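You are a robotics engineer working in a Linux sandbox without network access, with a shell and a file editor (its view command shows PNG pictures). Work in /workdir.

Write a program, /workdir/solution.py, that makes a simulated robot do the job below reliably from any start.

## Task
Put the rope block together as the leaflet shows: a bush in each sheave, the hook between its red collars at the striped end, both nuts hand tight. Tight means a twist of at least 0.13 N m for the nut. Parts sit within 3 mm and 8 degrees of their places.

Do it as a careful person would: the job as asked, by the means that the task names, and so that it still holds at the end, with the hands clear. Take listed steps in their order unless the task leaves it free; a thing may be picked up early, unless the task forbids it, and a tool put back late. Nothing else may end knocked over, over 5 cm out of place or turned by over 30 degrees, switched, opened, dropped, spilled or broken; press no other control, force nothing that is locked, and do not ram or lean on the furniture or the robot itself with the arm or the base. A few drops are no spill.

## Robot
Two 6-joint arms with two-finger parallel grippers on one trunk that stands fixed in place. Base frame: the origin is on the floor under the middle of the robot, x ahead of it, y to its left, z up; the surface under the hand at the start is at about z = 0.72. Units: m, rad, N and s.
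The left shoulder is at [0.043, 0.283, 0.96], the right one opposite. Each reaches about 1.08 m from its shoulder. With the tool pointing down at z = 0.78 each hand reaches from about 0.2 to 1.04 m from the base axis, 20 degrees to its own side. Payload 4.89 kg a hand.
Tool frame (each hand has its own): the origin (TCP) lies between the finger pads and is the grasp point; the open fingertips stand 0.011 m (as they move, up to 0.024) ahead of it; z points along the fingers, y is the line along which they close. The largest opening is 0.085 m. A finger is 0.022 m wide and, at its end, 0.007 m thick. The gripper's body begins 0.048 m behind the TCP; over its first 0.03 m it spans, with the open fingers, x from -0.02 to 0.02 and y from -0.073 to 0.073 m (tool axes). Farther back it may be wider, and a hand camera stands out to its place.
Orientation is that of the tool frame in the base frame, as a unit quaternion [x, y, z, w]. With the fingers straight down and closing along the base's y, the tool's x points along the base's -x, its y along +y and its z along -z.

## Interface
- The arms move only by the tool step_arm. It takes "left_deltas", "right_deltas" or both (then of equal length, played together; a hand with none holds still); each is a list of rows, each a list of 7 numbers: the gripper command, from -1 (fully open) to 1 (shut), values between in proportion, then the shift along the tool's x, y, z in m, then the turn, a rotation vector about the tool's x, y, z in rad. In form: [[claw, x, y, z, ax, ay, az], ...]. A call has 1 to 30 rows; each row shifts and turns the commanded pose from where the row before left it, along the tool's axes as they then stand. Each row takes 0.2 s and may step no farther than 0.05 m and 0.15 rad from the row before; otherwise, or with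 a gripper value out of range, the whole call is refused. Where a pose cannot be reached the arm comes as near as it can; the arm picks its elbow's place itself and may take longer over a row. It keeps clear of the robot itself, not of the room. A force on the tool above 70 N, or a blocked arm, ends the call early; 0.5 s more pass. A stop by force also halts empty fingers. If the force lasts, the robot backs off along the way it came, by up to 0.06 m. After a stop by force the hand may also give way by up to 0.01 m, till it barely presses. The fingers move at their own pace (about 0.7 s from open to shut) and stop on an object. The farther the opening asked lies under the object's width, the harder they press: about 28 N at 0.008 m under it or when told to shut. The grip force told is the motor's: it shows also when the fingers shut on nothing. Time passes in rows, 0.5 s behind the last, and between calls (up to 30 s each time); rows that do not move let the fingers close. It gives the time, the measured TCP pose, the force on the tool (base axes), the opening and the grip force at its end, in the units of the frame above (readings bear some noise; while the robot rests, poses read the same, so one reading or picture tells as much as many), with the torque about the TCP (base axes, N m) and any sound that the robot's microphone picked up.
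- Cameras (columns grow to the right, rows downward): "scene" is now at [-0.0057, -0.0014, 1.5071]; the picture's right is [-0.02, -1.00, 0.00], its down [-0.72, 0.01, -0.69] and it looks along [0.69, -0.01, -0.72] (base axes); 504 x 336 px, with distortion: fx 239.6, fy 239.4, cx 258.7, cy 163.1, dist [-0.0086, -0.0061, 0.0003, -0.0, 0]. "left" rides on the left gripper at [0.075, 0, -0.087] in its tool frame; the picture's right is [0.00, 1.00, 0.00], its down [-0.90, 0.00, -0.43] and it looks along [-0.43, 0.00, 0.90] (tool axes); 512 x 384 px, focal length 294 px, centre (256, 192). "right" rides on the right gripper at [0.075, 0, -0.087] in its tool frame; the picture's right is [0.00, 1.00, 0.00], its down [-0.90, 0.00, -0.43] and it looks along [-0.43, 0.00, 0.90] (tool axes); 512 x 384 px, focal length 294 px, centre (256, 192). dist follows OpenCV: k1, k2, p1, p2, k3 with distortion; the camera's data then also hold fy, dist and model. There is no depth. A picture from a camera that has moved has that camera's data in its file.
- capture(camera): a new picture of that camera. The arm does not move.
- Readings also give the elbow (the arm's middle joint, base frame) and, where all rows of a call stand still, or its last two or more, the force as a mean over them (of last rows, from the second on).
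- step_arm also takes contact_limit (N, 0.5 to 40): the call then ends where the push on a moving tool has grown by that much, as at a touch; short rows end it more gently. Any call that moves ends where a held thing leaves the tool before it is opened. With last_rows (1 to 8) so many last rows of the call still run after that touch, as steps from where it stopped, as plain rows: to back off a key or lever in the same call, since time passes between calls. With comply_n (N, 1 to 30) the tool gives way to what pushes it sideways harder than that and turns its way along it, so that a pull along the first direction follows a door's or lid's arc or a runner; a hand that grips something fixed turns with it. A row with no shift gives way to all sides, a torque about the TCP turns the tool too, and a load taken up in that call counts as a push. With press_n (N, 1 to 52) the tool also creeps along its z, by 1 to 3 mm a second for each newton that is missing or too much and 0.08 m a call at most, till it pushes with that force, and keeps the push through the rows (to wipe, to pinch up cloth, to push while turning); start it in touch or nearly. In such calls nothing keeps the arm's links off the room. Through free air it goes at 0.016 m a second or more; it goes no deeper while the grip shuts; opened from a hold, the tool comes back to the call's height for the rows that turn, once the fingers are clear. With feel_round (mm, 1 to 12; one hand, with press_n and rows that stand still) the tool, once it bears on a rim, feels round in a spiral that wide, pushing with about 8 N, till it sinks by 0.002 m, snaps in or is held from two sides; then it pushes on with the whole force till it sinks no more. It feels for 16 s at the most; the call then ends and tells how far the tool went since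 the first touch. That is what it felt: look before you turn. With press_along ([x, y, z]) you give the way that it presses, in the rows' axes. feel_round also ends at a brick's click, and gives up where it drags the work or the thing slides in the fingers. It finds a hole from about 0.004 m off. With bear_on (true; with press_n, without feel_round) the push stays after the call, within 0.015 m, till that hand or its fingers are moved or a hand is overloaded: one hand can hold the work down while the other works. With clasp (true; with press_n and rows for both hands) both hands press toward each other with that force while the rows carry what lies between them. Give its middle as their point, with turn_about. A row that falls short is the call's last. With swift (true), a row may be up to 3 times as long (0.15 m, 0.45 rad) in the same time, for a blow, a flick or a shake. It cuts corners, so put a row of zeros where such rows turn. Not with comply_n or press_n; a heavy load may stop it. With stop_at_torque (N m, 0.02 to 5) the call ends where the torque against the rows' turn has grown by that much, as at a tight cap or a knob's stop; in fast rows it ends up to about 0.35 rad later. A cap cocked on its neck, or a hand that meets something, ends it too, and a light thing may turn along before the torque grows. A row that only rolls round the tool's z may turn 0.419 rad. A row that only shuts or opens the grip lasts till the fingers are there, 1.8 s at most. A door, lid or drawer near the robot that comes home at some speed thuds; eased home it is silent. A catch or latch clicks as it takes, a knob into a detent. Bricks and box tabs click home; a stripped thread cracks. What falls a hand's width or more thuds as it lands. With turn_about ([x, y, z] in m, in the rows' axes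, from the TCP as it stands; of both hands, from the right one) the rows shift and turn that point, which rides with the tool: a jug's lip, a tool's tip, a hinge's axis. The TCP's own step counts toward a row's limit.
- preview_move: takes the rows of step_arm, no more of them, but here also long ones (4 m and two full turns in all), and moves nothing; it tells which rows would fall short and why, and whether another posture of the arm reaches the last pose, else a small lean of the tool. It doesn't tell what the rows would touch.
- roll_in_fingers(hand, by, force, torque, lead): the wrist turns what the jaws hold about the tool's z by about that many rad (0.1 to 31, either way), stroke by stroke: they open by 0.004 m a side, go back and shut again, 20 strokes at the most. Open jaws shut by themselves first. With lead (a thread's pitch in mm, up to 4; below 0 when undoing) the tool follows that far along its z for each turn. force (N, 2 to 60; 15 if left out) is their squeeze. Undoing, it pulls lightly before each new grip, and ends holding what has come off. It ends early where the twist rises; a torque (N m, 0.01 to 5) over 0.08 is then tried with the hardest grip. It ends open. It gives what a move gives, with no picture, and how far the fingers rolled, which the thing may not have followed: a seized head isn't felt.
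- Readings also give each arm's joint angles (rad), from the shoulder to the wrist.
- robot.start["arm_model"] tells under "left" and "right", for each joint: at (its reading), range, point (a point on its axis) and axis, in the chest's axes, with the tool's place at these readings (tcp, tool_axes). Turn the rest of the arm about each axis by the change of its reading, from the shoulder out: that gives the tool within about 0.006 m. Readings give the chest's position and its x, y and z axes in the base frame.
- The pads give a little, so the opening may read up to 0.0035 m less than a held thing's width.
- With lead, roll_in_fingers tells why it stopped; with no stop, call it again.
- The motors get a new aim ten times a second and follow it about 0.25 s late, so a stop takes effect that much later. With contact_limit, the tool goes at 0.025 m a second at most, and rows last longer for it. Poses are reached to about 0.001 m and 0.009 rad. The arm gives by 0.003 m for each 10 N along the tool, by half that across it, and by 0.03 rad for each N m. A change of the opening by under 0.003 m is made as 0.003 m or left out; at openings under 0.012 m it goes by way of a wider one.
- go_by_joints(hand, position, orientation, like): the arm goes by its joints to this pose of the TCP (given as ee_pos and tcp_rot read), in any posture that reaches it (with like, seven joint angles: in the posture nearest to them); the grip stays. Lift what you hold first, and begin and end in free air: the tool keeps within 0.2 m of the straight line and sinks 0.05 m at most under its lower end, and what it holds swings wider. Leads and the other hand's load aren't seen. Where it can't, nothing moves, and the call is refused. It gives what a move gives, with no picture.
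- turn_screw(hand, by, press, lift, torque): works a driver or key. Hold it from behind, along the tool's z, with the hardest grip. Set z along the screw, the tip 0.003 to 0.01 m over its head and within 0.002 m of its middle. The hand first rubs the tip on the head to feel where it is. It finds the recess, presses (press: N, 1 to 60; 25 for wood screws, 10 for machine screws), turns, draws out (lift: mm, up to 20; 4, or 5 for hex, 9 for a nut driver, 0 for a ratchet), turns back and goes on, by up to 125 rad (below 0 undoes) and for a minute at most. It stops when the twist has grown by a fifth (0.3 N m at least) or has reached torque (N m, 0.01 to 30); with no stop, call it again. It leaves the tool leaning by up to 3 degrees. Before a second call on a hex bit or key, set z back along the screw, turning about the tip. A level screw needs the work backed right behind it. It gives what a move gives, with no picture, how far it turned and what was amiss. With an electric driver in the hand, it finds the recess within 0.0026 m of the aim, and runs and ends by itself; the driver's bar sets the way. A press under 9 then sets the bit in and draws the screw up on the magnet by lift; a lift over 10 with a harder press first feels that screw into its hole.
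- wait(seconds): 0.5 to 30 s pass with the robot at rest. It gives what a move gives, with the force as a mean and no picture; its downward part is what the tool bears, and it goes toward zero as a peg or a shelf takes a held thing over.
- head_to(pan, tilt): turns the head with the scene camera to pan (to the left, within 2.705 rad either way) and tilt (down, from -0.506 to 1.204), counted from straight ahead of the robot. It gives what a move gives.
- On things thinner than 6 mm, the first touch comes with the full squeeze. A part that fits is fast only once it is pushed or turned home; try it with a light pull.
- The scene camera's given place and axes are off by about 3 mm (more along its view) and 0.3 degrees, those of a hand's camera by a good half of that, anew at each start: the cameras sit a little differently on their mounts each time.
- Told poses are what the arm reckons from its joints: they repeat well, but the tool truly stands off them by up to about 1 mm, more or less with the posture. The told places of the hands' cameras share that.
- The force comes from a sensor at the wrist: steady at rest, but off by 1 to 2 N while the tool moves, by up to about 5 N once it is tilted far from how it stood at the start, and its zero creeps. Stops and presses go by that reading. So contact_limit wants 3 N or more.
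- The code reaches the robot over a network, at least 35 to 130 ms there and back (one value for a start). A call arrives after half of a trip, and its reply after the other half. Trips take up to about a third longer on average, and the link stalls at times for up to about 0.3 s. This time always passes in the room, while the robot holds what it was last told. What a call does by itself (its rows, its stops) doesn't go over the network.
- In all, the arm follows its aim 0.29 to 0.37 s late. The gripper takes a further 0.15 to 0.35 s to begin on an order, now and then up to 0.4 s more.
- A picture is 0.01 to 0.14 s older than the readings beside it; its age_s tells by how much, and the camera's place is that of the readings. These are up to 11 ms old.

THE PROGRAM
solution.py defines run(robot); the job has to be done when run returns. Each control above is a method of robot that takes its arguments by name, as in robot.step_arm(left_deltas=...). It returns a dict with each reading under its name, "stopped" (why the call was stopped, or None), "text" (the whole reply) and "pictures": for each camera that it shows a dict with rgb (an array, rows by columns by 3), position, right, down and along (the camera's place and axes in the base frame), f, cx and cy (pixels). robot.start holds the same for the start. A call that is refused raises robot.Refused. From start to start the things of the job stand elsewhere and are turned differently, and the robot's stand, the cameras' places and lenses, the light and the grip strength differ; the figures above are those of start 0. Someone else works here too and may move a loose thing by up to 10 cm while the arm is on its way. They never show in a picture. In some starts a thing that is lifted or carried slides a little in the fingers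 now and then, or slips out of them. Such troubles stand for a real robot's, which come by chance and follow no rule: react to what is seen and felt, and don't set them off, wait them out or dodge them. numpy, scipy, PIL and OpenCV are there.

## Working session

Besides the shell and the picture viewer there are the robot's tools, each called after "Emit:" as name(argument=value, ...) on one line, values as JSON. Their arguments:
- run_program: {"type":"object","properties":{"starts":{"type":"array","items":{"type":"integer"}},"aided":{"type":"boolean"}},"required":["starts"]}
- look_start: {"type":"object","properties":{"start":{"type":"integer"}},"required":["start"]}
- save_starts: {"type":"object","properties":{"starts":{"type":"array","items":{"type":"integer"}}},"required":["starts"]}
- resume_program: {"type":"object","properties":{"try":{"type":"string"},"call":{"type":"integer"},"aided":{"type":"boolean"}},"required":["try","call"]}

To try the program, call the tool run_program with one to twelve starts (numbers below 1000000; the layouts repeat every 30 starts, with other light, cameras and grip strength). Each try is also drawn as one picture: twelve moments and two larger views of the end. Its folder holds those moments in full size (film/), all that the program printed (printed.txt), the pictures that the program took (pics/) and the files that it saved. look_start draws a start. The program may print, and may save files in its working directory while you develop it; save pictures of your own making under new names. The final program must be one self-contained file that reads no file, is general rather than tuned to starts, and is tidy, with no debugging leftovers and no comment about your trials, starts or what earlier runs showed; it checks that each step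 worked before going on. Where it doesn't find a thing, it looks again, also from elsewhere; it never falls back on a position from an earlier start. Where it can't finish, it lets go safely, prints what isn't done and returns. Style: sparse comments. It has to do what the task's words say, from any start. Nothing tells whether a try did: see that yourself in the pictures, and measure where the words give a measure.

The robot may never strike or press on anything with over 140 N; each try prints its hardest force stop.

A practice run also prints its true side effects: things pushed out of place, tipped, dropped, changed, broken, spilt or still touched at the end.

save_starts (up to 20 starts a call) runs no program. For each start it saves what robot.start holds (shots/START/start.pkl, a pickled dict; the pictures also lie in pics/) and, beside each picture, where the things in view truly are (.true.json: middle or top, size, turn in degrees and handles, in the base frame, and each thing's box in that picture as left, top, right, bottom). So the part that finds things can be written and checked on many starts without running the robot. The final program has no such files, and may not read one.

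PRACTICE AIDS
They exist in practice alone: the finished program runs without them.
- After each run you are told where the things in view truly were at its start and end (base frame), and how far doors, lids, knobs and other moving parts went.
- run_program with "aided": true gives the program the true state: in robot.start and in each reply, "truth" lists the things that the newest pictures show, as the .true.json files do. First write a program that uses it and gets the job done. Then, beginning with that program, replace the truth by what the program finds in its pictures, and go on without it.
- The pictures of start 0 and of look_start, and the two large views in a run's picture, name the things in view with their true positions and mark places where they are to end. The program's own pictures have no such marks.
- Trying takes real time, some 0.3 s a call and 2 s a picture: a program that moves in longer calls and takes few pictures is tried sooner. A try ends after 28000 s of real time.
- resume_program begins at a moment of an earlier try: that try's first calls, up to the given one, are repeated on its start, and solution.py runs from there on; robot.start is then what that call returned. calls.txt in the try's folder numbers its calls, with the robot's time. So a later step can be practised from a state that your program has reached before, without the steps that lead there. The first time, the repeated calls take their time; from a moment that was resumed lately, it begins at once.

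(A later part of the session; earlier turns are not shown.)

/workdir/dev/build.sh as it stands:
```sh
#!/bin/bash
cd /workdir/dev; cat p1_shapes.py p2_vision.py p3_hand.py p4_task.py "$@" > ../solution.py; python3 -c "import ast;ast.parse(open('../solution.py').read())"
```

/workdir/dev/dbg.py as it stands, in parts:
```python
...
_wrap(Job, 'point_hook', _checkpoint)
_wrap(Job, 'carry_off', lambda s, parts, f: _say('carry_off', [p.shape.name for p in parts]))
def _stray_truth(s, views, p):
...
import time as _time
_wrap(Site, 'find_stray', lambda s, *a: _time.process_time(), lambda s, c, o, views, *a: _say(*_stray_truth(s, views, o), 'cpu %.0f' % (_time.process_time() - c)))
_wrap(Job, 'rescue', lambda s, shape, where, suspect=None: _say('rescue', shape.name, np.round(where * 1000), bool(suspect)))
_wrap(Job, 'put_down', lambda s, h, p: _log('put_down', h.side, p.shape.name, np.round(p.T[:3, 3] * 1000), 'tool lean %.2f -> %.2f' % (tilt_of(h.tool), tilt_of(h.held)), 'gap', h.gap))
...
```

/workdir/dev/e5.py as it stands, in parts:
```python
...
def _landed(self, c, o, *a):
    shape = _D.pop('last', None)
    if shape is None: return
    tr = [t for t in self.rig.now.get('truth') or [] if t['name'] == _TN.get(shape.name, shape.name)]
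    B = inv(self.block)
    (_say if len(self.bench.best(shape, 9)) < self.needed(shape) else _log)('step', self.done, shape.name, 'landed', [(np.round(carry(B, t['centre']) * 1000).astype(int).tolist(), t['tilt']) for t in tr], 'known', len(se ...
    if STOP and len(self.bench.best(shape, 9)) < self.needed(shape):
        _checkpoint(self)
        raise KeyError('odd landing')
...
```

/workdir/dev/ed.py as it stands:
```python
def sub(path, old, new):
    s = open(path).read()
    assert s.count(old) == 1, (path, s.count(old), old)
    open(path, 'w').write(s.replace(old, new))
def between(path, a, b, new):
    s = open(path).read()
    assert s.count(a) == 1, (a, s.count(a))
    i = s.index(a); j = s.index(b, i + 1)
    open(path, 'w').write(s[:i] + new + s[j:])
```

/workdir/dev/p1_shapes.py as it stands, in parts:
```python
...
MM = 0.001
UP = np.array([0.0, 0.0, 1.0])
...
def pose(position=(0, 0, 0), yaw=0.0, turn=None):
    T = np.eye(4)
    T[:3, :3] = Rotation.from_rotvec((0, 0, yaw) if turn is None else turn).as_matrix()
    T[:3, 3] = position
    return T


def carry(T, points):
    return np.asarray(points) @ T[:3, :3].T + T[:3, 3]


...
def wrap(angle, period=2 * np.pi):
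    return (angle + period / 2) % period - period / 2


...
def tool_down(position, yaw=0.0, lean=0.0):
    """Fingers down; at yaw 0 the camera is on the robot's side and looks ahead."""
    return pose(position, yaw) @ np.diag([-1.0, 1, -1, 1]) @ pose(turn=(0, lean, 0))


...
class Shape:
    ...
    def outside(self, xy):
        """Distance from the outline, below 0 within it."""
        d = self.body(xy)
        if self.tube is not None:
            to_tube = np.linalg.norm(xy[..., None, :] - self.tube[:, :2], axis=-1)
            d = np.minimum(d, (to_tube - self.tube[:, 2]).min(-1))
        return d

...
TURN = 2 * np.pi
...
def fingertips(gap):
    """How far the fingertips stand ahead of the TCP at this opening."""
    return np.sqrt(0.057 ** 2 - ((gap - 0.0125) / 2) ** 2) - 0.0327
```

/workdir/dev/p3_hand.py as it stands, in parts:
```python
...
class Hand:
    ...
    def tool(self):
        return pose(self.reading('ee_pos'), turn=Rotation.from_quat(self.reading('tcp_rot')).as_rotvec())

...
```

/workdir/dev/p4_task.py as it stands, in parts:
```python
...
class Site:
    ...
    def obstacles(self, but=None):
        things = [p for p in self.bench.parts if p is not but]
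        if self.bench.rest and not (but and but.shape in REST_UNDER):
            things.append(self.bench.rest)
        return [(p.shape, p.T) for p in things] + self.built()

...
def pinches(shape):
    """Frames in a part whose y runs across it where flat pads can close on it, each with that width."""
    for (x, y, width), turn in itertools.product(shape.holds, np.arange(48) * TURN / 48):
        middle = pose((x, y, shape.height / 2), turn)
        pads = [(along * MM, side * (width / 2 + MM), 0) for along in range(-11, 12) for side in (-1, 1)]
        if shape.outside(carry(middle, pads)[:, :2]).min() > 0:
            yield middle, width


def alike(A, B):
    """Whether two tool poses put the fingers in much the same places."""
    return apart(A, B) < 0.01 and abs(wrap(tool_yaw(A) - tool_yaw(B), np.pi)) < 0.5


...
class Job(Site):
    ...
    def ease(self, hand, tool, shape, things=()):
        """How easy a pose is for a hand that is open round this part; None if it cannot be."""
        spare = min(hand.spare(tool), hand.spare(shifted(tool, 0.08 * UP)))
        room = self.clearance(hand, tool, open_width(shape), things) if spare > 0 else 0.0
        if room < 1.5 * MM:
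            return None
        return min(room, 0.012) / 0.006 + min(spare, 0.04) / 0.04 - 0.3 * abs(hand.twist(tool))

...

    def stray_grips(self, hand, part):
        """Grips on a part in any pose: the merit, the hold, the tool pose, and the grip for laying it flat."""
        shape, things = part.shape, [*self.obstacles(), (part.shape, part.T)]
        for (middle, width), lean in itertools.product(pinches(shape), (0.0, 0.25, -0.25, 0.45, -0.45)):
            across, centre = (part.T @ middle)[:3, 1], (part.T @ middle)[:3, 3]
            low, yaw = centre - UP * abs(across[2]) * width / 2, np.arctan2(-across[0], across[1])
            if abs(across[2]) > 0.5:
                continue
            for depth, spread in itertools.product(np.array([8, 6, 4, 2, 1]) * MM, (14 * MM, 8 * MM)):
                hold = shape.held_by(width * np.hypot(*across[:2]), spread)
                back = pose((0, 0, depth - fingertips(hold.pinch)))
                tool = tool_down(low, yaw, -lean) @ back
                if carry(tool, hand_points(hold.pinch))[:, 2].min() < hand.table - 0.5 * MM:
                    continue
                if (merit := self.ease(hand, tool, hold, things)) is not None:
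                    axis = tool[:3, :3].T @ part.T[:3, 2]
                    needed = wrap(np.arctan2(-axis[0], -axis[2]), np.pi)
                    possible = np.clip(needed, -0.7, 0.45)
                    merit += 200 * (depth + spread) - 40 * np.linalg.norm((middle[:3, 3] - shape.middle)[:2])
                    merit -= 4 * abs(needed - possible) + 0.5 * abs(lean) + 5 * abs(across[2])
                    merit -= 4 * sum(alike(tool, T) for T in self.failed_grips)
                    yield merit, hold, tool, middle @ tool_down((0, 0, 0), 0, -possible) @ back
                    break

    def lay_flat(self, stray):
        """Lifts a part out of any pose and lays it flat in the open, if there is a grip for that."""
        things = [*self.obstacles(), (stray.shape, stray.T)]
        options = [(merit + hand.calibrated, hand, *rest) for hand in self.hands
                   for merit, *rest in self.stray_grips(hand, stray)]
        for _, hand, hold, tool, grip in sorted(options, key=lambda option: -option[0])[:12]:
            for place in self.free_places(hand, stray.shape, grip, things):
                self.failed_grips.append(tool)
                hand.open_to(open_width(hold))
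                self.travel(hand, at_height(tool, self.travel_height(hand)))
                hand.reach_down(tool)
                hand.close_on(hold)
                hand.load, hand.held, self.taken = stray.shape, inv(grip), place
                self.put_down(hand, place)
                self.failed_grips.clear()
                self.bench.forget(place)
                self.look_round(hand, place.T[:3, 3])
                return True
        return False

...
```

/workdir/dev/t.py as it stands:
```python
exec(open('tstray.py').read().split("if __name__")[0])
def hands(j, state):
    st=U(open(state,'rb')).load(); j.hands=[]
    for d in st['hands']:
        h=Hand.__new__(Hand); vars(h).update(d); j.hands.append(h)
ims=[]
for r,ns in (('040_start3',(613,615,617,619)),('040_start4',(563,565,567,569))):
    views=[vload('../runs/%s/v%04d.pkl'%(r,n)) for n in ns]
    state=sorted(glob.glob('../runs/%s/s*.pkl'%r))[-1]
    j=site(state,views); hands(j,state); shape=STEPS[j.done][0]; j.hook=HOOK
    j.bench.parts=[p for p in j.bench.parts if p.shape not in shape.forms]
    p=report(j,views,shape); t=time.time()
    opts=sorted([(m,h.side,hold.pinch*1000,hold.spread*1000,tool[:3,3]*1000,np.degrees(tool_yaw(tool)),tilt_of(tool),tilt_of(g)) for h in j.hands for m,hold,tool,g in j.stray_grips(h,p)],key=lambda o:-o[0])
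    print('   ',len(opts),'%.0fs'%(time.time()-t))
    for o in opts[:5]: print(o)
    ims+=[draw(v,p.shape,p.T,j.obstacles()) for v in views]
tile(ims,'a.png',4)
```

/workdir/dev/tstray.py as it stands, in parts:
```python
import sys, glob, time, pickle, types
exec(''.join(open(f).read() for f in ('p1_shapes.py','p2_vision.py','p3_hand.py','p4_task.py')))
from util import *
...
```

Emit:
run_program(starts=[3,4,5,6], aided=true)

```text
start 3: the program ran to its end; ended at 3640 s after 1397 calls; force stops 0; side effects: none; picture: runs/041_start3/film.png
truly, at the start (base frame, m): back cheek middle [0.691, -0.163, 0.75], turned 178.0 degrees; middle plate middle [0.721, 0.194, 0.736], turned -100.0 degrees; front cheek middle [0.816, 0.157, 0.736], turned -100.0 degrees; sheave middle [0.633, -0.028, 0.728], turned -62.0 degrees; bronze bush middle [0.573, -0.166, 0.728], turned -81.0 degrees; long spacer middle [0.818, -0.051, 0.728], turned 1.0 degrees; hook collar middle [0.809, -0.169, 0.726], turned -88.0 degrees; sheave middle [0.613, 0.248, 0.728], turned -94.0 degrees; bronze bush middle [0.736, -0.335, 0.728], turned -117.0 degrees; long spacer middle [0.842, -0.099, 0.728], turned 128.0 degrees; hook collar middle [0.858, -0.186, 0.726], turned -78.0 degrees; hook middle [0.82, -0.291, 0.727], turned -88.0 degrees; nut middle [0.584, -0.246, 0.725], turned 10.0 degrees; nut middle [0.713, -0.236, 0.725], turned -66.0 degrees; plate rest middle [0.768, 0.175, 0.727], turned -100.0 degrees
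truly, at the end (base frame, m): back cheek middle [0.69, -0.164, 0.75], turned 177.0 degrees; middle plate middle [0.715, -0.165, 0.743], turned 177.0 degrees; front cheek middle [0.816, 0.157, 0.736], turned -100.0 degrees; sheave middle [0.698, -0.164, 0.732], turned -92.0 degrees; bronze bush middle [0.723, -0.216, 0.745], turned -84.0 degrees; hook collar middle [0.632, -0.161, 0.757], turned 7.0 degrees; sheave middle [0.613, 0.248, 0.728], turned -94.0 degrees; long spacer middle [0.721, -0.215, 0.728], turned 123.0 degrees; hook collar middle [0.632, -0.162, 0.73], turned -81.0 degrees; hook middle [0.59, -0.158, 0.741], turned 178.0 degrees; nut middle [0.584, -0.246, 0.725], turned 10.0 degrees; pan ring middle [0.785, 0.595, 0.724], turned -90.0 degrees; leg holder middle [0.735, 0.73, 0.738], turned -90.0 degrees
460.5,   19. ]), 'tilt', 0) [1195, 1197, 1199, 1201] cpu 12
[1218] stray spacer score 0.62 at [607.6 248.9 748.7] tilt 25 ('err', array([-140.4,  414.9,   16.7]), 'tilt', 0) [1203, 1205, 1207, 1209, 1212, 1214, 1216, 1218] cpu 17
[1218] rescue spacer [610. 246. 741.] False
[1227] stray spacer score 0.48 at [611.7 245.1 742.3] tilt 30 ('err', array([-136.3,  411.1,   10.3]), 'tilt', 0) [1221, 1223, 1225, 1227] cpu 12
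[1244] stray spacer score 0.57 at [607.7 243.7 746.2] tilt 29 ('err', array([-140.3,  409.7,   14.2]), 'tilt', 0) [1229, 1231, 1233, 1235, 1238, 1240, 1242, 1244] cpu 15
[1244] rescue spacer [610. 247. 739.] False
[1253] stray spacer score 0.41 at [611.5 246.9 743.6] tilt 19 ('err', array([-136.5,  412.9,   11.6]), 'tilt', 0) [1247, 1249, 1251, 1253] cpu 13
[1253] Looking again: no spacer is to be seen.
[1272] stray none spacer cpu 16
[1290] stray spacer score 0.53 at [768.4 510.3 754.5] tilt 43 ('err', array([ 20.4, 676.3,  22.5]), 'tilt', 0) [1275, 1277, 1279, 1281, 1284, 1286, 1288, 1290] cpu 14
[1290] rescue spacer [769. 516. 761.] False
[1299] stray none spacer cpu 7
[1316] stray spacer score 0.52 at [614.3 254.8 742.7] tilt 57 ('err', array([-133.7,  420.8,   10.7]), 'tilt', 0) [1301, 1303, 1305, 1307, 1310, 1312, 1314, 1316] cpu 15
[1316] rescue spacer [610. 261. 738.] False
[1325] stray spacer score 0.44 at [610.5 244.2 746.4] tilt 42 ('err', array([-110.5,  459.2,   18.4]), 'tilt', 0) [1319, 1321, 1323, 1325] cpu 12
[1325] Looking again: no spacer is to be seen.
[1344] stray spacer score 0.61 at [607.7 248.9 748.7] tilt 25 ('err', array([-140.3,  414.9,   16.7]), 'tilt', 0) [1329, 1331, 1333, 1335, 1338, 1340, 1342, 1344] cpu 16
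[1344] rescue spacer [610. 246. 741.] False
[1353] stray spacer score 0.47 at [610.6 243.5 746.9] tilt 40 ('err', array([-137.4,  409.5,   14.9]), 'tilt', 0) [1347, 1349, 1351, 1353] cpu 12
[1370] stray spacer score 0.58 at [607.9 243.9 745.8] tilt 29 ('err', array([-140.1,  409.9,   13.8]), 'tilt', 0) [1355, 1357, 1359, 1361, 1364, 1366, 1368, 1370] cpu 15
[1370] rescue spacer [610. 248. 738.] False
[1379] stray spacer score 0.43 at [611.8 244.3 742.9] tilt 30 ('err', array([-136.2,  410.3,   10.9]), 'tilt', 0) [1373, 1375, 1377, 1379] cpu 11
[1396] stray none spacer cpu 15
[1396] Stopped: no spacer is to be seen. Not done: putting on the spacer, putting on the bush, putting on the sheave, putting on the front cheek, putting on the nut, putting on the nut, tightening a nut, tightening a nut.
[1397] END done 7

start 4: the program ran to its end; ended at 1981 s after 894 calls; force stops 0; side effects: none; picture: runs/041_start4/film.png
truly, at the start (base frame, m): back cheek middle [0.683, -0.061, 0.75], turned -59.0 degrees; middle plate middle [0.762, 0.302, 0.736], turned -101.0 degrees; front cheek middle [0.857, 0.264, 0.736], turned -101.0 degrees; sheave middle [0.7, 0.169, 0.728], turned 17.0 degrees; bronze bush middle [0.637, -0.193, 0.728], turned -71.0 degrees; long spacer middle [0.555, -0.191, 0.728], turned -54.0 degrees; hook collar middle [0.786, -0.157, 0.726], turned -108.0 degrees; sheave middle [0.605, 0.185, 0.728], turned -103.0 degrees; bronze bush middle [0.587, -0.146, 0.728], turned -121.0 degrees; long spacer middle [0.796, 0.082, 0.728], turned -78.0 degrees; hook collar middle [0.683, -0.172, 0.726], turned -82.0 degrees; hook middle [0.814, -0.272, 0.727], turned 90.0 degrees; nut middle [0.643, -0.341, 0.725], turned -62.0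 degrees; nut middle [0.61, -0.289, 0.725], turned -57.0 degrees; plate rest middle [0.809, 0.282, 0.727], turned -101.0 degrees; leaflet middle [1.031, -0.066, 0.853], turned -70.0 degrees
truly, at the end (base frame, m): back cheek middle [0.683, -0.06, 0.75], turned -59.0 degrees; middle plate middle [0.67, -0.039, 0.743], turned -59.0 degrees; front cheek middle [0.857, 0.264, 0.736], turned -101.0 degrees; sheave middle [0.694, 0.05, 0.728], turned 3.0 degrees; long spacer middle [0.654, -0.011, 0.732], turned -69.0 degrees; hook collar middle [0.712, -0.11, 0.73], turned 178.0 degrees; sheave middle [0.679, -0.054, 0.732], turned -149.0 degrees; bronze bush middle [0.709, -0.079, 0.732], turned -138.0 degrees; long spacer middle [0.653, -0.01, 0.753], turned 0.0 degrees; hook collar middle [0.713, -0.11, 0.757], turned -2.0 degrees; hook middle [0.732, -0.148, 0.74], turned -61.0 degrees; nut middle [0.643, -0.341, 0.725], turned -62.0 degrees; nut middle [0.61, -0.289, 0.725], turned -57.0 degrees; stove leg middle [0.677, 0.795, 0.808], turned -90.0 degrees; pan ring middle [0.785, 0.645, 0.724], turned -90.0 degrees
, 'tilt', 0) [805, 807, 809, 811] cpu 13
[811] carry_off []
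[811] Looking again: the bush is out of reach.
[811] carry_off ['bush']
[811] rescue bush [706. -79. 724.] True
[819] stray bush score 0.90 at [708.6 -79.4 732.4] tilt 3 ('err', array([-0.4, -0.4,  0.4]), 'tilt', 0) [813, 815, 817, 819] cpu 3
[819] carry_off []
[819] Looking again: the bush is out of reach.
[819] carry_off ['bush']
[819] rescue bush [709. -80. 724.] True
[827] stray bush score 0.92 at [708.8 -79.8 732.9] tilt 4 ('err', array([-0.2, -0.8,  0.9]), 'tilt', 0) [821, 823, 825, 827] cpu 3
[827] carry_off []
[827] Looking again: the bush is out of reach.
[827] carry_off ['bush']
[827] rescue bush [709. -80. 724.] True
[835] stray bush score 0.93 at [708.6 -79.6 732.6] tilt 4 ('err', array([-0.4, -0.6,  0.6]), 'tilt', 0) [829, 831, 833, 835] cpu 3
[835] carry_off []
[835] Looking again: the bush is out of reach.
[835] carry_off ['bush']
[835] rescue bush [709. -80. 724.] True
[843] stray bush score 0.90 at [708.5 -80.  733.2] tilt 4 ('err', array([-0.5, -1. ,  1.2]), 'tilt', 0) [837, 839, 841, 843] cpu 3
[843] carry_off []
[843] Looking again: the bush is out of reach.
[861] stray bush score 0.67 at [709.3 -80.2 730.4] tilt 9 ('err', array([ 0.3, -1.2, -1.6]), 'tilt', 0) [846, 848, 850, 852, 855, 857, 859, 861] cpu 17
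[861] rescue bush [709. -82. 722.] False
[869] stray bush score 0.88 at [708.6 -79.7 732.9] tilt 4 ('err', array([-0.4, -0.7,  0.9]), 'tilt', 0) [863, 865, 867, 869] cpu 3
[869] carry_off []
[869] Looking again: the bush is out of reach.
[869] carry_off ['bush']
[869] rescue bush [709. -80. 724.] True
[877] stray bush score 0.89 at [708.6 -79.8 732.2] tilt 4 ('err', array([-0.4, -0.8,  0.2]), 'tilt', 0) [871, 873, 875, 877] cpu 3
[877] carry_off []
[877] Looking again: the bush is out of reach.
[877] carry_off ['bush']
[877] rescue bush [709. -80. 724.] True
[885] stray bush score 0.88 at [708.6 -79.8 732.6] tilt 5 ('err', array([-0.4, -0.8,  0.6]), 'tilt', 0) [879, 881, 883, 885] cpu 3
[885] carry_off []
[885] Looking again: the bush is out of reach.
[885] carry_off ['bush']
[885] rescue bush [709. -80. 724.] True
[893] stray bush score 0.90 at [708.8 -79.7 732.4] tilt 4 ('err', array([-0.2, -0.7,  0.4]), 'tilt', 0) [887, 889, 891, 893] cpu 3
[893] carry_off []
[893] Stopped: the bush is out of reach. Not done: putting on the bush, putting on the sheave, putting on the front cheek, putting on the nut, putting on the nut, tightening a nut, tightening a nut.
[894] END done 8

start 5: the program ran to its end; ended at 1396 s after 668 calls; force stops 0; side effects: none; picture: runs/041_start5/film.png
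truly, at the start (base frame, m): back cheek middle [0.669, 0.004, 0.75], turned 117.0 degrees; middle plate middle [0.726, 0.173, 0.736], turned -88.0 degrees; front cheek middle [0.826, 0.157, 0.736], turned -88.0 degrees; sheave middle [0.75, 0.304, 0.728], turned -107.0 degrees; bronze bush middle [0.713, -0.175, 0.728], turned -105.0 degrees; long spacer middle [0.858, 0.042, 0.728], turned 164.0 degrees; hook collar middle [0.843, -0.011, 0.726], turned -78.0 degrees; sheave middle [0.666, 0.321, 0.728], turned -82.0 degrees; bronze bush middle [0.569, -0.205, 0.728], turned -118.0 degrees; long spacer middle [0.884, -0.169, 0.728], turned 80.0 degrees; hook collar middle [0.65, -0.151, 0.726], turned -116.0 degrees; hook middle [0.8, -0.155, 0.727], turned -110.0 degrees; nut middle [0.682, -0.296, 0.725], turned -118.0 degrees; nut middle [0.751, -0.251, 0.725], turned -128.0 degrees; plate rest middle [0.776, 0.164, 0.727], turned -88.0 degrees
truly, at the end (base frame, m): back cheek middle [0.669, 0.004, 0.75], turned 117.0 degrees; middle plate middle [0.68, -0.018, 0.743], turned 117.0 degrees; front cheek middle [0.826, 0.157, 0.736], turned -88.0 degrees; sheave middle [0.847, 0.288, 0.728], turned -111.0 degrees; long spacer middle [0.695, -0.048, 0.753], turned 97.0 degrees; hook collar middle [0.642, 0.055, 0.757], turned -81.0 degrees; sheave middle [0.673, -0.004, 0.732], turned 179.0 degrees; bronze bush middle [0.664, -0.051, 0.73], turned -60.0 degrees; hook collar middle [0.642, 0.055, 0.73], turned -173.0 degrees; hook middle [0.624, 0.094, 0.74], turned 118.0 degrees; nut middle [0.751, -0.251, 0.725], turned -128.0 degrees; stove leg middle [0.677, 0.845, 0.808], turned -90.0 degrees
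ray([-0.2, -0.5, -0.2]), 'tilt', 90) [553, 555, 557, 559] cpu 4
[559] carry_off []
[559] Looking again: the bush is out of reach.
[577] carry_off ['bush']
[577] rescue bush [663. -48. 719.] True
[585] stray bush score 0.86 at [663.7 -51.5 729.9] tilt 89 ('err', array([-0.3, -0.5, -0.1]), 'tilt', 90) [579, 581, 583, 585] cpu 4
[585] carry_off []
[585] Looking again: the bush is out of reach.
[585] rescue bush [671. -47. 730.] True
[593] stray bush score 0.94 at [663.7 -51.9 729.9] tilt 90 ('err', array([-0.3, -0.9, -0.1]), 'tilt', 90) [587, 589, 591, 593] cpu 4
[593] carry_off []
[593] Looking again: the bush is out of reach.
[593] rescue bush [671. -48. 730.] True
[601] stray bush score 0.90 at [663.7 -51.6 730.6] tilt 89 ('err', array([-0.3, -0.6,  0.6]), 'tilt', 90) [595, 597, 599, 601] cpu 4
[601] carry_off []
[601] Looking again: the bush is out of reach.
[601] rescue bush [671. -47. 730.] True
[609] stray bush score 0.92 at [663.7 -51.6 730. ] tilt 88 ('err', array([-0.3, -0.6,  0. ]), 'tilt', 90) [603, 605, 607, 609] cpu 4
[609] carry_off []
[609] Looking again: the bush is out of reach.
[609] rescue bush [671. -47. 730.] True
[617] stray bush score 0.93 at [663.7 -51.5 730. ] tilt 89 ('err', array([-0.3, -0.5, -0. ]), 'tilt', 90) [611, 613, 615, 617] cpu 4
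[617] carry_off []
[617] Looking again: the bush is out of reach.
[635] carry_off ['bush']
[635] rescue bush [665. -49. 720.] True
[643] stray bush score 0.93 at [663.7 -51.5 729.9] tilt 90 ('err', array([-0.3, -0.5, -0.1]), 'tilt', 90) [637, 639, 641, 643] cpu 4
[643] carry_off []
[643] Looking again: the bush is out of reach.
[643] rescue bush [671. -47. 730.] True
[651] stray bush score 0.92 at [663.7 -51.6 730.3] tilt 89 ('err', array([-0.3, -0.6,  0.3]), 'tilt', 90) [645, 647, 649, 651] cpu 4
[651] carry_off []
[651] Looking again: the bush is out of reach.
[651] rescue bush [671. -47. 730.] True
[659] stray bush score 0.94 at [663.7 -51.7 729.8] tilt 89 ('err', array([-0.3, -0.7, -0.2]), 'tilt', 90) [653, 655, 657, 659] cpu 4
[659] carry_off []
[659] Looking again: the bush is out of reach.
[659] rescue bush [671. -47. 730.] True
[667] stray bush score 0.94 at [663.9 -51.5 729.8] tilt 90 ('err', array([-0.1, -0.5, -0.2]), 'tilt', 90) [661, 663, 665, 667] cpu 4
[667] carry_off []
[667] Stopped: the bush is out of reach. Not done: putting on the bush, putting on the sheave, putting on the front cheek, putting on the nut, putting on the nut, tightening a nut, tightening a nut.
[668] END done 8

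start 6: the program ran to its end; ended at 1333 s after 588 calls; force stops 0; side effects: none; picture: runs/041_start6/film.png
truly, at the start (base frame, m): back cheek middle [0.647, -0.047, 0.75], turned 12.0 degrees; middle plate middle [0.724, 0.211, 0.736], turned -110.0 degrees; front cheek middle [0.811, 0.159, 0.736], turned -110.0 degrees; sheave middle [0.627, 0.067, 0.728], turned 73.0 degrees; bronze bush middle [0.57, -0.195, 0.728], turned -82.0 degrees; long spacer middle [0.64, -0.396, 0.728], turned 19.0 degrees; hook collar middle [0.636, -0.169, 0.726], turned -67.0 degrees; sheave middle [0.607, 0.186, 0.728], turned -158.0 degrees; bronze bush middle [0.736, -0.303, 0.728], turned -89.0 degrees; long spacer middle [0.803, -0.143, 0.728], turned -126.0 degrees; hook collar middle [0.696, -0.273, 0.726], turned -80.0 degrees; hook middle [0.822, -0.258, 0.727], turned -87.0 degrees; nut middle [0.667, -0.233, 0.725], turned -91.0 degrees; nut middle [0.714, -0.386, 0.725], turned 129.0 degrees; plate rest middle [0.767, 0.184, 0.727], turned -110.0 degrees
truly, at the end (base frame, m): back cheek middle [0.647, -0.047, 0.75], turned 12.0 degrees; middle plate middle [0.623, -0.052, 0.743], turned 12.0 degrees; front cheek middle [0.811, 0.159, 0.736], turned -110.0 degrees; bronze bush middle [0.57, -0.195, 0.728], turned -82.0 degrees; sheave middle [0.744, -0.113, 0.728], turned -150.0 degrees; hook middle [0.745, -0.025, 0.74], turned 12.0 degrees; nut middle [0.667, -0.233, 0.725], turned -91.0 degrees; nut middle [0.714, -0.386, 0.725], turned 129.0 degrees; pan ring middle [0.785, 0.595, 0.724], turned -90.0 degrees; leg holder middle [0.735, 0.73, 0.738], turned -90.0 degrees
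.4]), 'tilt', 90) [491, 493, 495, 497] cpu 12
[497] carry_off []
[497] Looking again: the spacer is out of reach.
[497] rescue spacer [640. -88. 729.] True
[505] stray spacer score 0.62 at [636.3 -96.1 729.8] tilt 76 ('err', array([ 0.3, -1.1,  0.8]), 'tilt', 90) [499, 501, 503, 505] cpu 11
[505] carry_off []
[505] Looking again: the spacer is out of reach.
[505] carry_off ['spacer']
[505] rescue spacer [629. -92. 732.] True
[513] stray spacer score 0.81 at [635.1 -95.6 728.8] tilt 87 ('err', array([-0.9, -0.6, -0.2]), 'tilt', 90) [507, 509, 511, 513] cpu 12
[513] carry_off []
[513] Looking again: the spacer is out of reach.
[513] rescue spacer [640. -88. 729.] True
[521] stray spacer score 0.81 at [635.6 -95.3 728.9] tilt 86 ('err', array([-0.4, -0.3, -0.1]), 'tilt', 90) [515, 517, 519, 521] cpu 12
[521] carry_off []
[521] Looking again: the spacer is out of reach.
[521] rescue spacer [640. -88. 729.] True
[529] stray spacer score 0.82 at [635.6 -95.2 728.6] tilt 86 ('err', array([-0.4, -0.2, -0.4]), 'tilt', 90) [523, 525, 527, 529] cpu 11
[529] carry_off []
[529] Looking again: the spacer is out of reach.
[547] stray spacer score 0.82 at [635.7 -95.9 729. ] tilt 87 ('err', array([-0.3, -0.9,  0. ]), 'tilt', 90) [532, 534, 537, 539, 541, 543, 545, 547] cpu 14
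[547] rescue spacer [640. -89. 730.] False
[555] rescue spacer [636. -95. 720.] True
[563] stray spacer score 0.83 at [635.3 -95.6 728.7] tilt 87 ('err', array([-0.7, -0.6, -0.3]), 'tilt', 90) [557, 559, 561, 563] cpu 13
[563] carry_off []
[563] Looking again: the spacer is out of reach.
[563] rescue spacer [640. -88. 729.] True
[571] stray spacer score 0.80 at [635.7 -95.2 728.6] tilt 86 ('err', array([-0.3, -0.2, -0.4]), 'tilt', 90) [565, 567, 569, 571] cpu 12
[571] carry_off []
[571] Looking again: the spacer is out of reach.
[571] rescue spacer [640. -88. 729.] True
[579] stray spacer score 0.82 at [635.6 -95.1 728.7] tilt 86 ('err', array([-0.4, -0.1, -0.3]), 'tilt', 90) [573, 575, 577, 579] cpu 11
[579] carry_off []
[579] Looking again: the spacer is out of reach.
[579] rescue spacer [640. -88. 729.] True
[587] stray spacer score 0.78 at [635.7 -95.3 728.7] tilt 85 ('err', array([-0.3, -0.3, -0.3]), 'tilt', 90) [581, 583, 585, 587] cpu 12
[587] carry_off []
[587] Stopped: the spacer is out of reach. Not done: putting on the spacer, putting on the bush, putting on the sheave, putting on the front cheek, putting on the nut, putting on the nut, tightening a nut, tightening a nut.
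[588] END done 7
```

```bash
cd /workdir/runs && for d in 02[0-8]_start*; do n=$(grep -c "slipped out" $d/log.txt 2>/dev/null); m=$(grep -c "slid in" $d/log.txt 2>/dev/null); t=$(grep -c "thud" $d/log.txt 2>/dev/null); echo -n "$d:$n/$m/$t  "; done; echo; grep -h -B3 "slipped out" 028_start*/log.txt | cut -c1-170 | head -70
```

```text
020_start13:0/0/0  021_start6:0/0/0  022_start6:0/0/0  023_start1:0/0/0  025_start12:0/0/0  025_start14:0/1/0  026_start15:4/1/0  026_start16:0/0/0  026_start18:0/0/0  026_start19:0/0/0  026_start20:0/0/0  026_start21:3/1/1  026_start23:1/1/0  026_start24:0/1/0  026_start25:0/0/0  026_start26:0/0/0  026_start27:0/0/0  026_start28:0/0/0  027_start1:1/0/0  027_start2:3/0/1  027_start29:1/0/0  027_start3:1/0/0  027_start4:1/0/0  027_start5:1/0/0  027_start7:3/0/0  027_start8:1/0/0  028_start130:2/0/0  028_start131:2/1/0  028_start132:0/0/0  028_start133:4/1/0  028_start134:0/0/0  028_start135:0/0/0  028_start136:0/0/0  028_start137:2/0/0  028_start138:1/0/1  028_start139:0/0/0  028_start140:0/0/0  028_start141:0/0/0  
[181 282s]   refit hook m0.92 s0.67 c0.97 at [ 859.9 -205.1  720.1] -92.1 
[181 282s]   gap 0.0128
[182 283s]    stopped: stopped in row 5 (right hand): the held thing left the tool; the commanded pose is now the measured one
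[182 283s] TROUBLE the hook slipped out of the fingers
--
[221 343s]   refit collar m0.99 s0.62 c1.00 at [ 693.  -207.1  720. ] -0.0 
[221 343s]   gap 0.024
[222 345s]    stopped: stopped in row 5 (right hand): the held thing left the tool; the commanded pose is now the measured one
[222 345s] TROUBLE the collar slipped out of the fingers
--
[119 193s]   refit sheave m0.91 s0.89 c0.99 at [600.1 405.2 720.2] -0.0 
[119 193s]   gap 0.0575
[121 197s]    stopped: stopped in row 5 (left hand): the held thing left the tool; the commanded pose is now the measured one
[121 197s] TROUBLE the sheave slipped out of the fingers
--
[154 246s]   refit sheave m0.90 s0.89 c0.97 at [624.5 363.3 720.2] -0.0 
[154 246s]   gap 0.0581
[155 248s]    stopped: stopped in row 5 (left hand): the held thing left the tool; the commanded pose is now the measured one
[155 248s] TROUBLE the sheave slipped out of the fingers
--
[48 92s]   refit collar m0.91 s0.57 c1.00 at [633.  -91.9 720.2] 0.0 
[48 92s]   gap 0.0227
[49 93s]    stopped: stopped in row 4 (left hand): the held thing left the tool; the commanded pose is now the measured one
[49 93s] TROUBLE the collar slipped out of the fingers
--
[63 114s]   refit collar m0.96 s0.57 c1.00 at [ 624.4 -100.5  720.2] 0.0 
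[63 114s]   gap 0.0227
[64 115s]    stopped: stopped in row 5 (left hand): the held thing left the tool; the commanded pose is now the measured one
[64 115s] TROUBLE the collar slipped out of the fingers
--
[222 381s]   refit hook m0.90 s0.67 c0.97 at [ 779.7 -150.9  720. ] 1.0 
[222 381s]   gap 0.0128
[223 382s]    stopped: stopped in row 5 (right hand): the held thing left the tool; the commanded pose is now the measured one
[223 382s] TROUBLE the hook slipped out of the fingers
--
[251 430s]   refit front cheek m0.91 s0.81 c0.98 at [786.9 316.2 734.3] -86.1 
[251 430s]   gap 0.0659
[252 432s]    stopped: stopped in row 4 (left hand): the held thing left the tool; the commanded pose is now the measured one
[252 432s] TROUBLE the front cheek slipped out of the fingers
--
[199 330s]   refit hook m0.95 s0.68 c0.97 at [ 852.8 -156.8  719.6] 175.8 
[199 330s]   gap 0.0129
[201 334s]    stopped: stopped in row 8 (right hand): the held thing left the tool; the commanded pose is now the measured one
[201 334s] TROUBLE the hook slipped out of the fingers
--
[242 404s]   refit collar m0.97 s0.61 c1.00 at [624.8 -60.6 719.8] 6.0 
[242 404s]   gap 0.0242
[243 406s]    stopped: stopped in row 5 (left hand): the held thing left the tool; the commanded pose is now the measured one
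[243 406s] TROUBLE the collar slipped out of the fingers
--
[340 524s]   gap 0.017
[342 528s]    stopped: stopped in row 7 (right hand): the held thing left the tool; the commanded pose is now the measured one
[342 528s]    ['heard: thud']
[342 528s] TROUBLE the nut slipped out of the fingers
```

```bash
cd /workdir/dev && grep -n -E "DROPPED|put_down|landed|TROUBLE" ../runs/041_start3/log.txt | sed -n '20,44p' | cut -c1-190; cat > /tmp/e.py <<'E'
from ed import *
sub('p4_task.py','''        if shape.outside(carry(middle, pads)[:, :2]).min() > 0:
            yield middle, width
''','''        if shape.outside(carry(middle, pads)[:, :2]).min() > 0:
            yield middle, width
    for side in (-1, 1) if shape.period < TURN else ():
        yield pose(shape.height / 2 * UP, turn=(side * TURN / 4, 0, 0)), shape.height
''')
sub('p4_task.py','''                if (merit := self.ease(hand, tool, hold, things)) is not None:
                    axis = tool[:3, :3].T @ part.T[:3, 2]
                    needed = wrap(np.arctan2(-axis[0], -axis[2]), np.pi)
                    possible = np.clip(needed, -0.7, 0.45)
                    merit += 200 * (depth + spread) - 40 * np.linalg.norm((middle[:3, 3] - shape.middle)[:2])
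                    merit -= 4 * abs(needed - possible) + 0.5 * abs(lean) + 5 * abs(across[2])
                    merit -= 4 * sum(alike(tool, T) for T in self.failed_grips)
                    yield merit, hold, tool, middle @ tool_down((0, 0, 0), 0, -possible) @ back
                    break
''','''                if (merit := self.ease(hand, tool, hold, things)) is not None:
                    merit += 200 * (depth + spread) - 40 * np.linalg.norm((middle[:3, 3] - shape.middle)[:2])
                    merit -= 0.5 * abs(lean) + 5 * abs(across[2]) + 4 * sum(alike(tool, T) for T in self.failed_grips)
                    axis = tool[:3, :3].T @ part.T[:3, 2]
                    if abs(axis[1]) > 0.7:
                        # Held by its faces, it can only be set down on its rim again.
                        yield merit - 10, hold, tool, tool_down(shape.width / 2 * UP, 0, -lean) @ back
                    else:
                        needed = wrap(np.arctan2(-axis[0], -axis[2]), np.pi)
                        possible = np.clip(needed, -0.7, 0.45)
                        grip = middle @ tool_down((0, 0, 0), 0, -possible) @ back
                        yield merit - 4 * abs(needed - possible), hold, tool, grip
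                    break
''')
E
PYTHONPATH=. python3 /tmp/e.py
sed -i "s/for r,ns in .*/for r,ns in (('040_start3',(613,615,617,619)),('041_start4',(813,815,817,819)),('041_start5',(587,589,591,593)),('041_start6',(515,517,519,521))):/; s/opts\[:5\]/opts[:1]/" t.py; python3 t.py | cut -c1-220
```

```text
228:[338 573s] DROPPED collar row 4 at [ 632.3 -161.8  826. ]
229:[338 573s] TROUBLE the collar slipped out of the fingers
230:[342 578s] step 6 collar landed [([66, -1, 37], 175), ([66, 0, 10], 0)] known 0 of 1
249:[425 795s] TROUBLE no spacer is to be seen
263:[505 1049s] TROUBLE no spacer is to be seen
275:[577 1254s] TROUBLE no spacer is to be seen
287:[648 1466s] TROUBLE no spacer is to be seen
301:[727 1697s] TROUBLE no spacer is to be seen
313:[799 1901s] TROUBLE no spacer is to be seen
327:[879 2138s] TROUBLE no spacer is to be seen
339:[951 2339s] TROUBLE no spacer is to be seen
351:[1022 2545s] TROUBLE no spacer is to be seen
365:[1101 2774s] TROUBLE no spacer is to be seen
377:[1173 2974s] TROUBLE no spacer is to be seen
391:[1253 3213s] TROUBLE no spacer is to be seen
403:[1325 3415s] TROUBLE no spacer is to be seen
415:[1396 3623s] TROUBLE no spacer is to be seen
 collar       score 0.89 tilt 89 at [781.22  69.47 731.87] ('err', array([-0.78, -0.53,  0.87]), 'tilt', 90) 3s filled 0.00
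    0 1s
 bush         score 0.90 tilt 3 at [708.62 -79.37 732.36] ('err', array([-0.38, -0.37,  0.36]), 'tilt', 0) 11s filled 0.00
    0 4s
 bush         score 0.95 tilt 90 at [663.76 -51.85 729.9 ] ('err', array([-0.24, -0.85, -0.1 ]), 'tilt', 90) 4s filled 0.00
    0 1s
 spacer       score 0.81 tilt 86 at [635.64 -95.25 728.91] ('err', array([-0.36, -0.25, -0.09]), 'tilt', 90) 11s filled 0.00
    0 1s
```

View /workdir/dev/a.png

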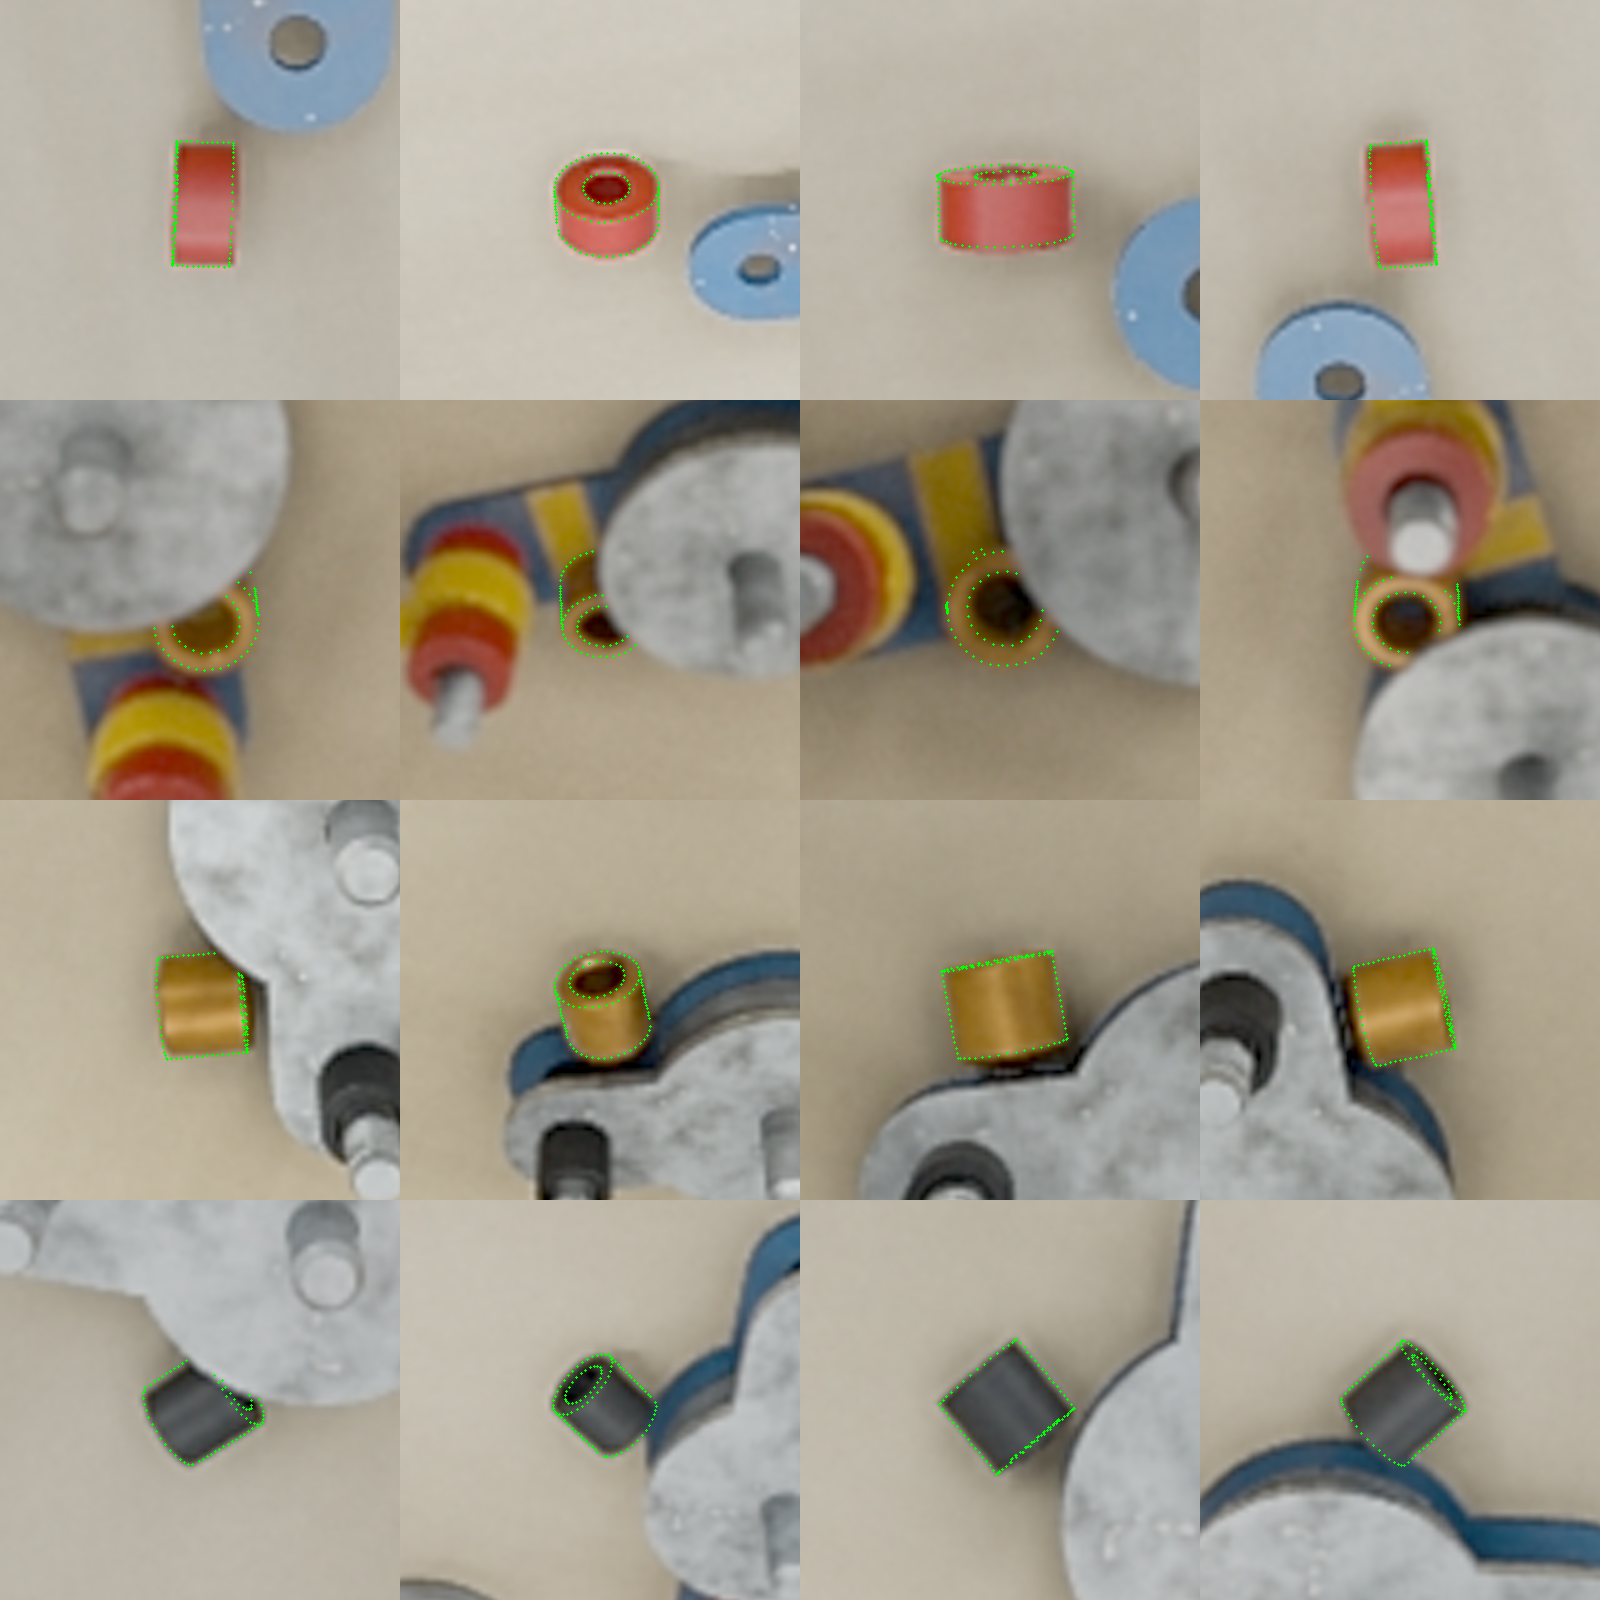

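```bash
cd /workdir/dev && cat > /tmp/e.py <<'E'
from ed import *
sub('p4_task.py','''    def stray_grips(self, hand, part):
        """Grips on a part in any pose: the merit, the hold, the tool pose, and the grip for laying it flat."""
''','''    def stray_grips(self, hand, part, aside):
        """Grips on a part in any pose, this far from the middle of the pads.

        Each comes as its merit, the hold, the tool pose, and the grip for laying the part flat.
        """
''')
sub('p4_task.py','''back = pose((0, 0, depth - fingertips(hold.pinch)))''','''back = pose((aside, 0, depth - fingertips(hold.pinch)))''')
sub('p4_task.py','''        things = [*self.obstacles(), (stray.shape, stray.T)]
        options = [(merit + hand.calibrated, hand, *rest) for hand in self.hands
                   for merit, *rest in self.stray_grips(hand, stray)]
''','''        things, options = [*self.obstacles(), (stray.shape, stray.T)], []
        for aside in np.array([0, 5, -5, 9, -9]) * MM:
            if all(option[0] < 0 for option in options):
                options += [(merit + hand.calibrated, hand, *rest) for hand in self.hands
                            for merit, *rest in self.stray_grips(hand, stray, aside)]
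''')
E
PYTHONPATH=. python3 /tmp/e.py
sed -i "s/for m,hold,tool,g in j.stray_grips(h,p)\]/for a in (0,.005,-.005,.009,-.009,.012,-.012) for m,hold,tool,g in j.stray_grips(h,p,a)]/; s/(m,h.side,/(round(float(m),1),a,h.side,/; s/opts\[:1\]/opts[:4]/; s/print(o)/print(*[np.round(x,3) if not isinstance(x,str) else x for x in o])/" t.py; python3 t.py | cut -c1-220
```

```text
 collar       score 0.89 tilt 89 at [781.22  69.47 731.87] ('err', array([-0.78, -0.53,  0.87]), 'tilt', 90) 2s filled 0.00
    84 4s
2.3 0.012 left 23.979 14.0 [761.1   74.82 746.87] -14.883 0.45 0.7
2.2 0.012 right 23.979 14.0 [761.52  74.71 745.97] -14.883 0.45 0.7
2.1 0.012 left 23.905 14.0 [761.11  74.85 746.3 ] -14.985 0.45 0.7
1.9 0.012 left 23.905 14.0 [765.2   73.76 747.23] -14.985 0.25 0.7
 bush         score 0.90 tilt 3 at [708.62 -79.37 732.36] ('err', array([-0.38, -0.37,  0.36]), 'tilt', 0) 9s filled 0.00
    0 26s
 bush         score 0.95 tilt 90 at [663.76 -51.85 729.9 ] ('err', array([-0.24, -0.85, -0.1 ]), 'tilt', 90) 4s filled 0.00
    51 7s
2.2 0.012 right 19.599 14.0 [649.46 -60.32 746.37] 30.629 0.25 0.7
1.9 0.012 left 19.599 14.0 [649.46 -60.32 746.37] 30.629 0.25 0.7
1.4 0.012 left 19.462 14.0 [649.46 -60.31 745.34] 30.622 0.25 0.7
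1.3 0.012 left 19.399 14.0 [649.46 -60.32 745.1 ] 30.636 0.25 0.7
 spacer       score 0.81 tilt 86 at [635.64 -95.25 728.91] ('err', array([-0.36, -0.25, -0.09]), 'tilt', 90) 12s filled 0.00
    336 5s
3.1 -0.012 left 17.976 14.0 [ 631.68 -101.75  747.14] -121.346 0.25 0.7
2.9 -0.009 left 17.976 14.0 [635.55 -95.4  748.78] -121.346 0.45 0.7
2.9 -0.009 left 17.944 14.0 [635.55 -95.4  748.53] -121.87 0.45 0.7
2.9 -0.012 left 17.944 14.0 [ 631.62 -101.72  746.9 ] -121.87 0.25 0.7
```

```bash
cd /workdir/dev && sed -i 's/np.array(\[0, 5, -5, 9, -9\]) \* MM/np.array([0, 7, -7, 12, -12]) * MM/' p4_task.py && grep -n -E "DROPPED|put_down|landed" ../runs/041_start3/log.txt | sed -n '1,10p' | cut -c1-150; sed -i "s/lambda s, c, o, views, \*a: _say(\*_stray_truth/lambda s, c, o, views, *a: _log(*_stray_truth/; s/suspect=None: _say('rescue'/suspect=None: _log('rescue'/; s/f: _say('carry_off'/f: _log('carry_off'/" dbg.py && echo "_wrap(Job, 'lay_flat', None, lambda s, c, o, p: _say('lay_flat', p.shape.name, 'tilt %.0f' % np.degrees(tilt_of(p.T)), o))" >> dbg.py && sed -i "s/(_say if len(self.bench.best(shape, 9)) < self.needed(shape) else _log)/_log/" e5.py && ./build.sh dbg.py e5.py
```

```text
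21:[50 91s] DROPPED collar row 5 at [ 704.7 -243.8  835.6]
23:[54 96s] step 0 collar landed [([13, 103, 6], 180), ([-160, 17, 6], 0)] known 2 of 2
53:[91 156s] DROPPED spacer row 5 at [ 722.4 -214.4  835.9]
55:[95 161s] step 1 spacer landed [([-115, -117, 9], 0), ([-24, 51, 9], 0)] known 2 of 2
85:[132 218s] DROPPED bush row 5 at [ 722.1 -214.6  835.2]
87:[136 222s] step 2 bush landed [([-22, 49, 26], 0), ([-43, 170, 9], 0)] known 2 of 2
120:[178 288s] DROPPED sheave row 2 at [726.1 -85.1 833.8]
122:[182 293s] step 3 sheave landed [([25, -107, 9], 0), ([101, -409, 9], 0)] known 2 of 2
152:[222 357s] DROPPED middle plate row 4 at [723.1  24.6 830.5]
154:[226 362s] step 4 middle plate landed [([-25, -239, 3], 0)] known 1 of 1
```

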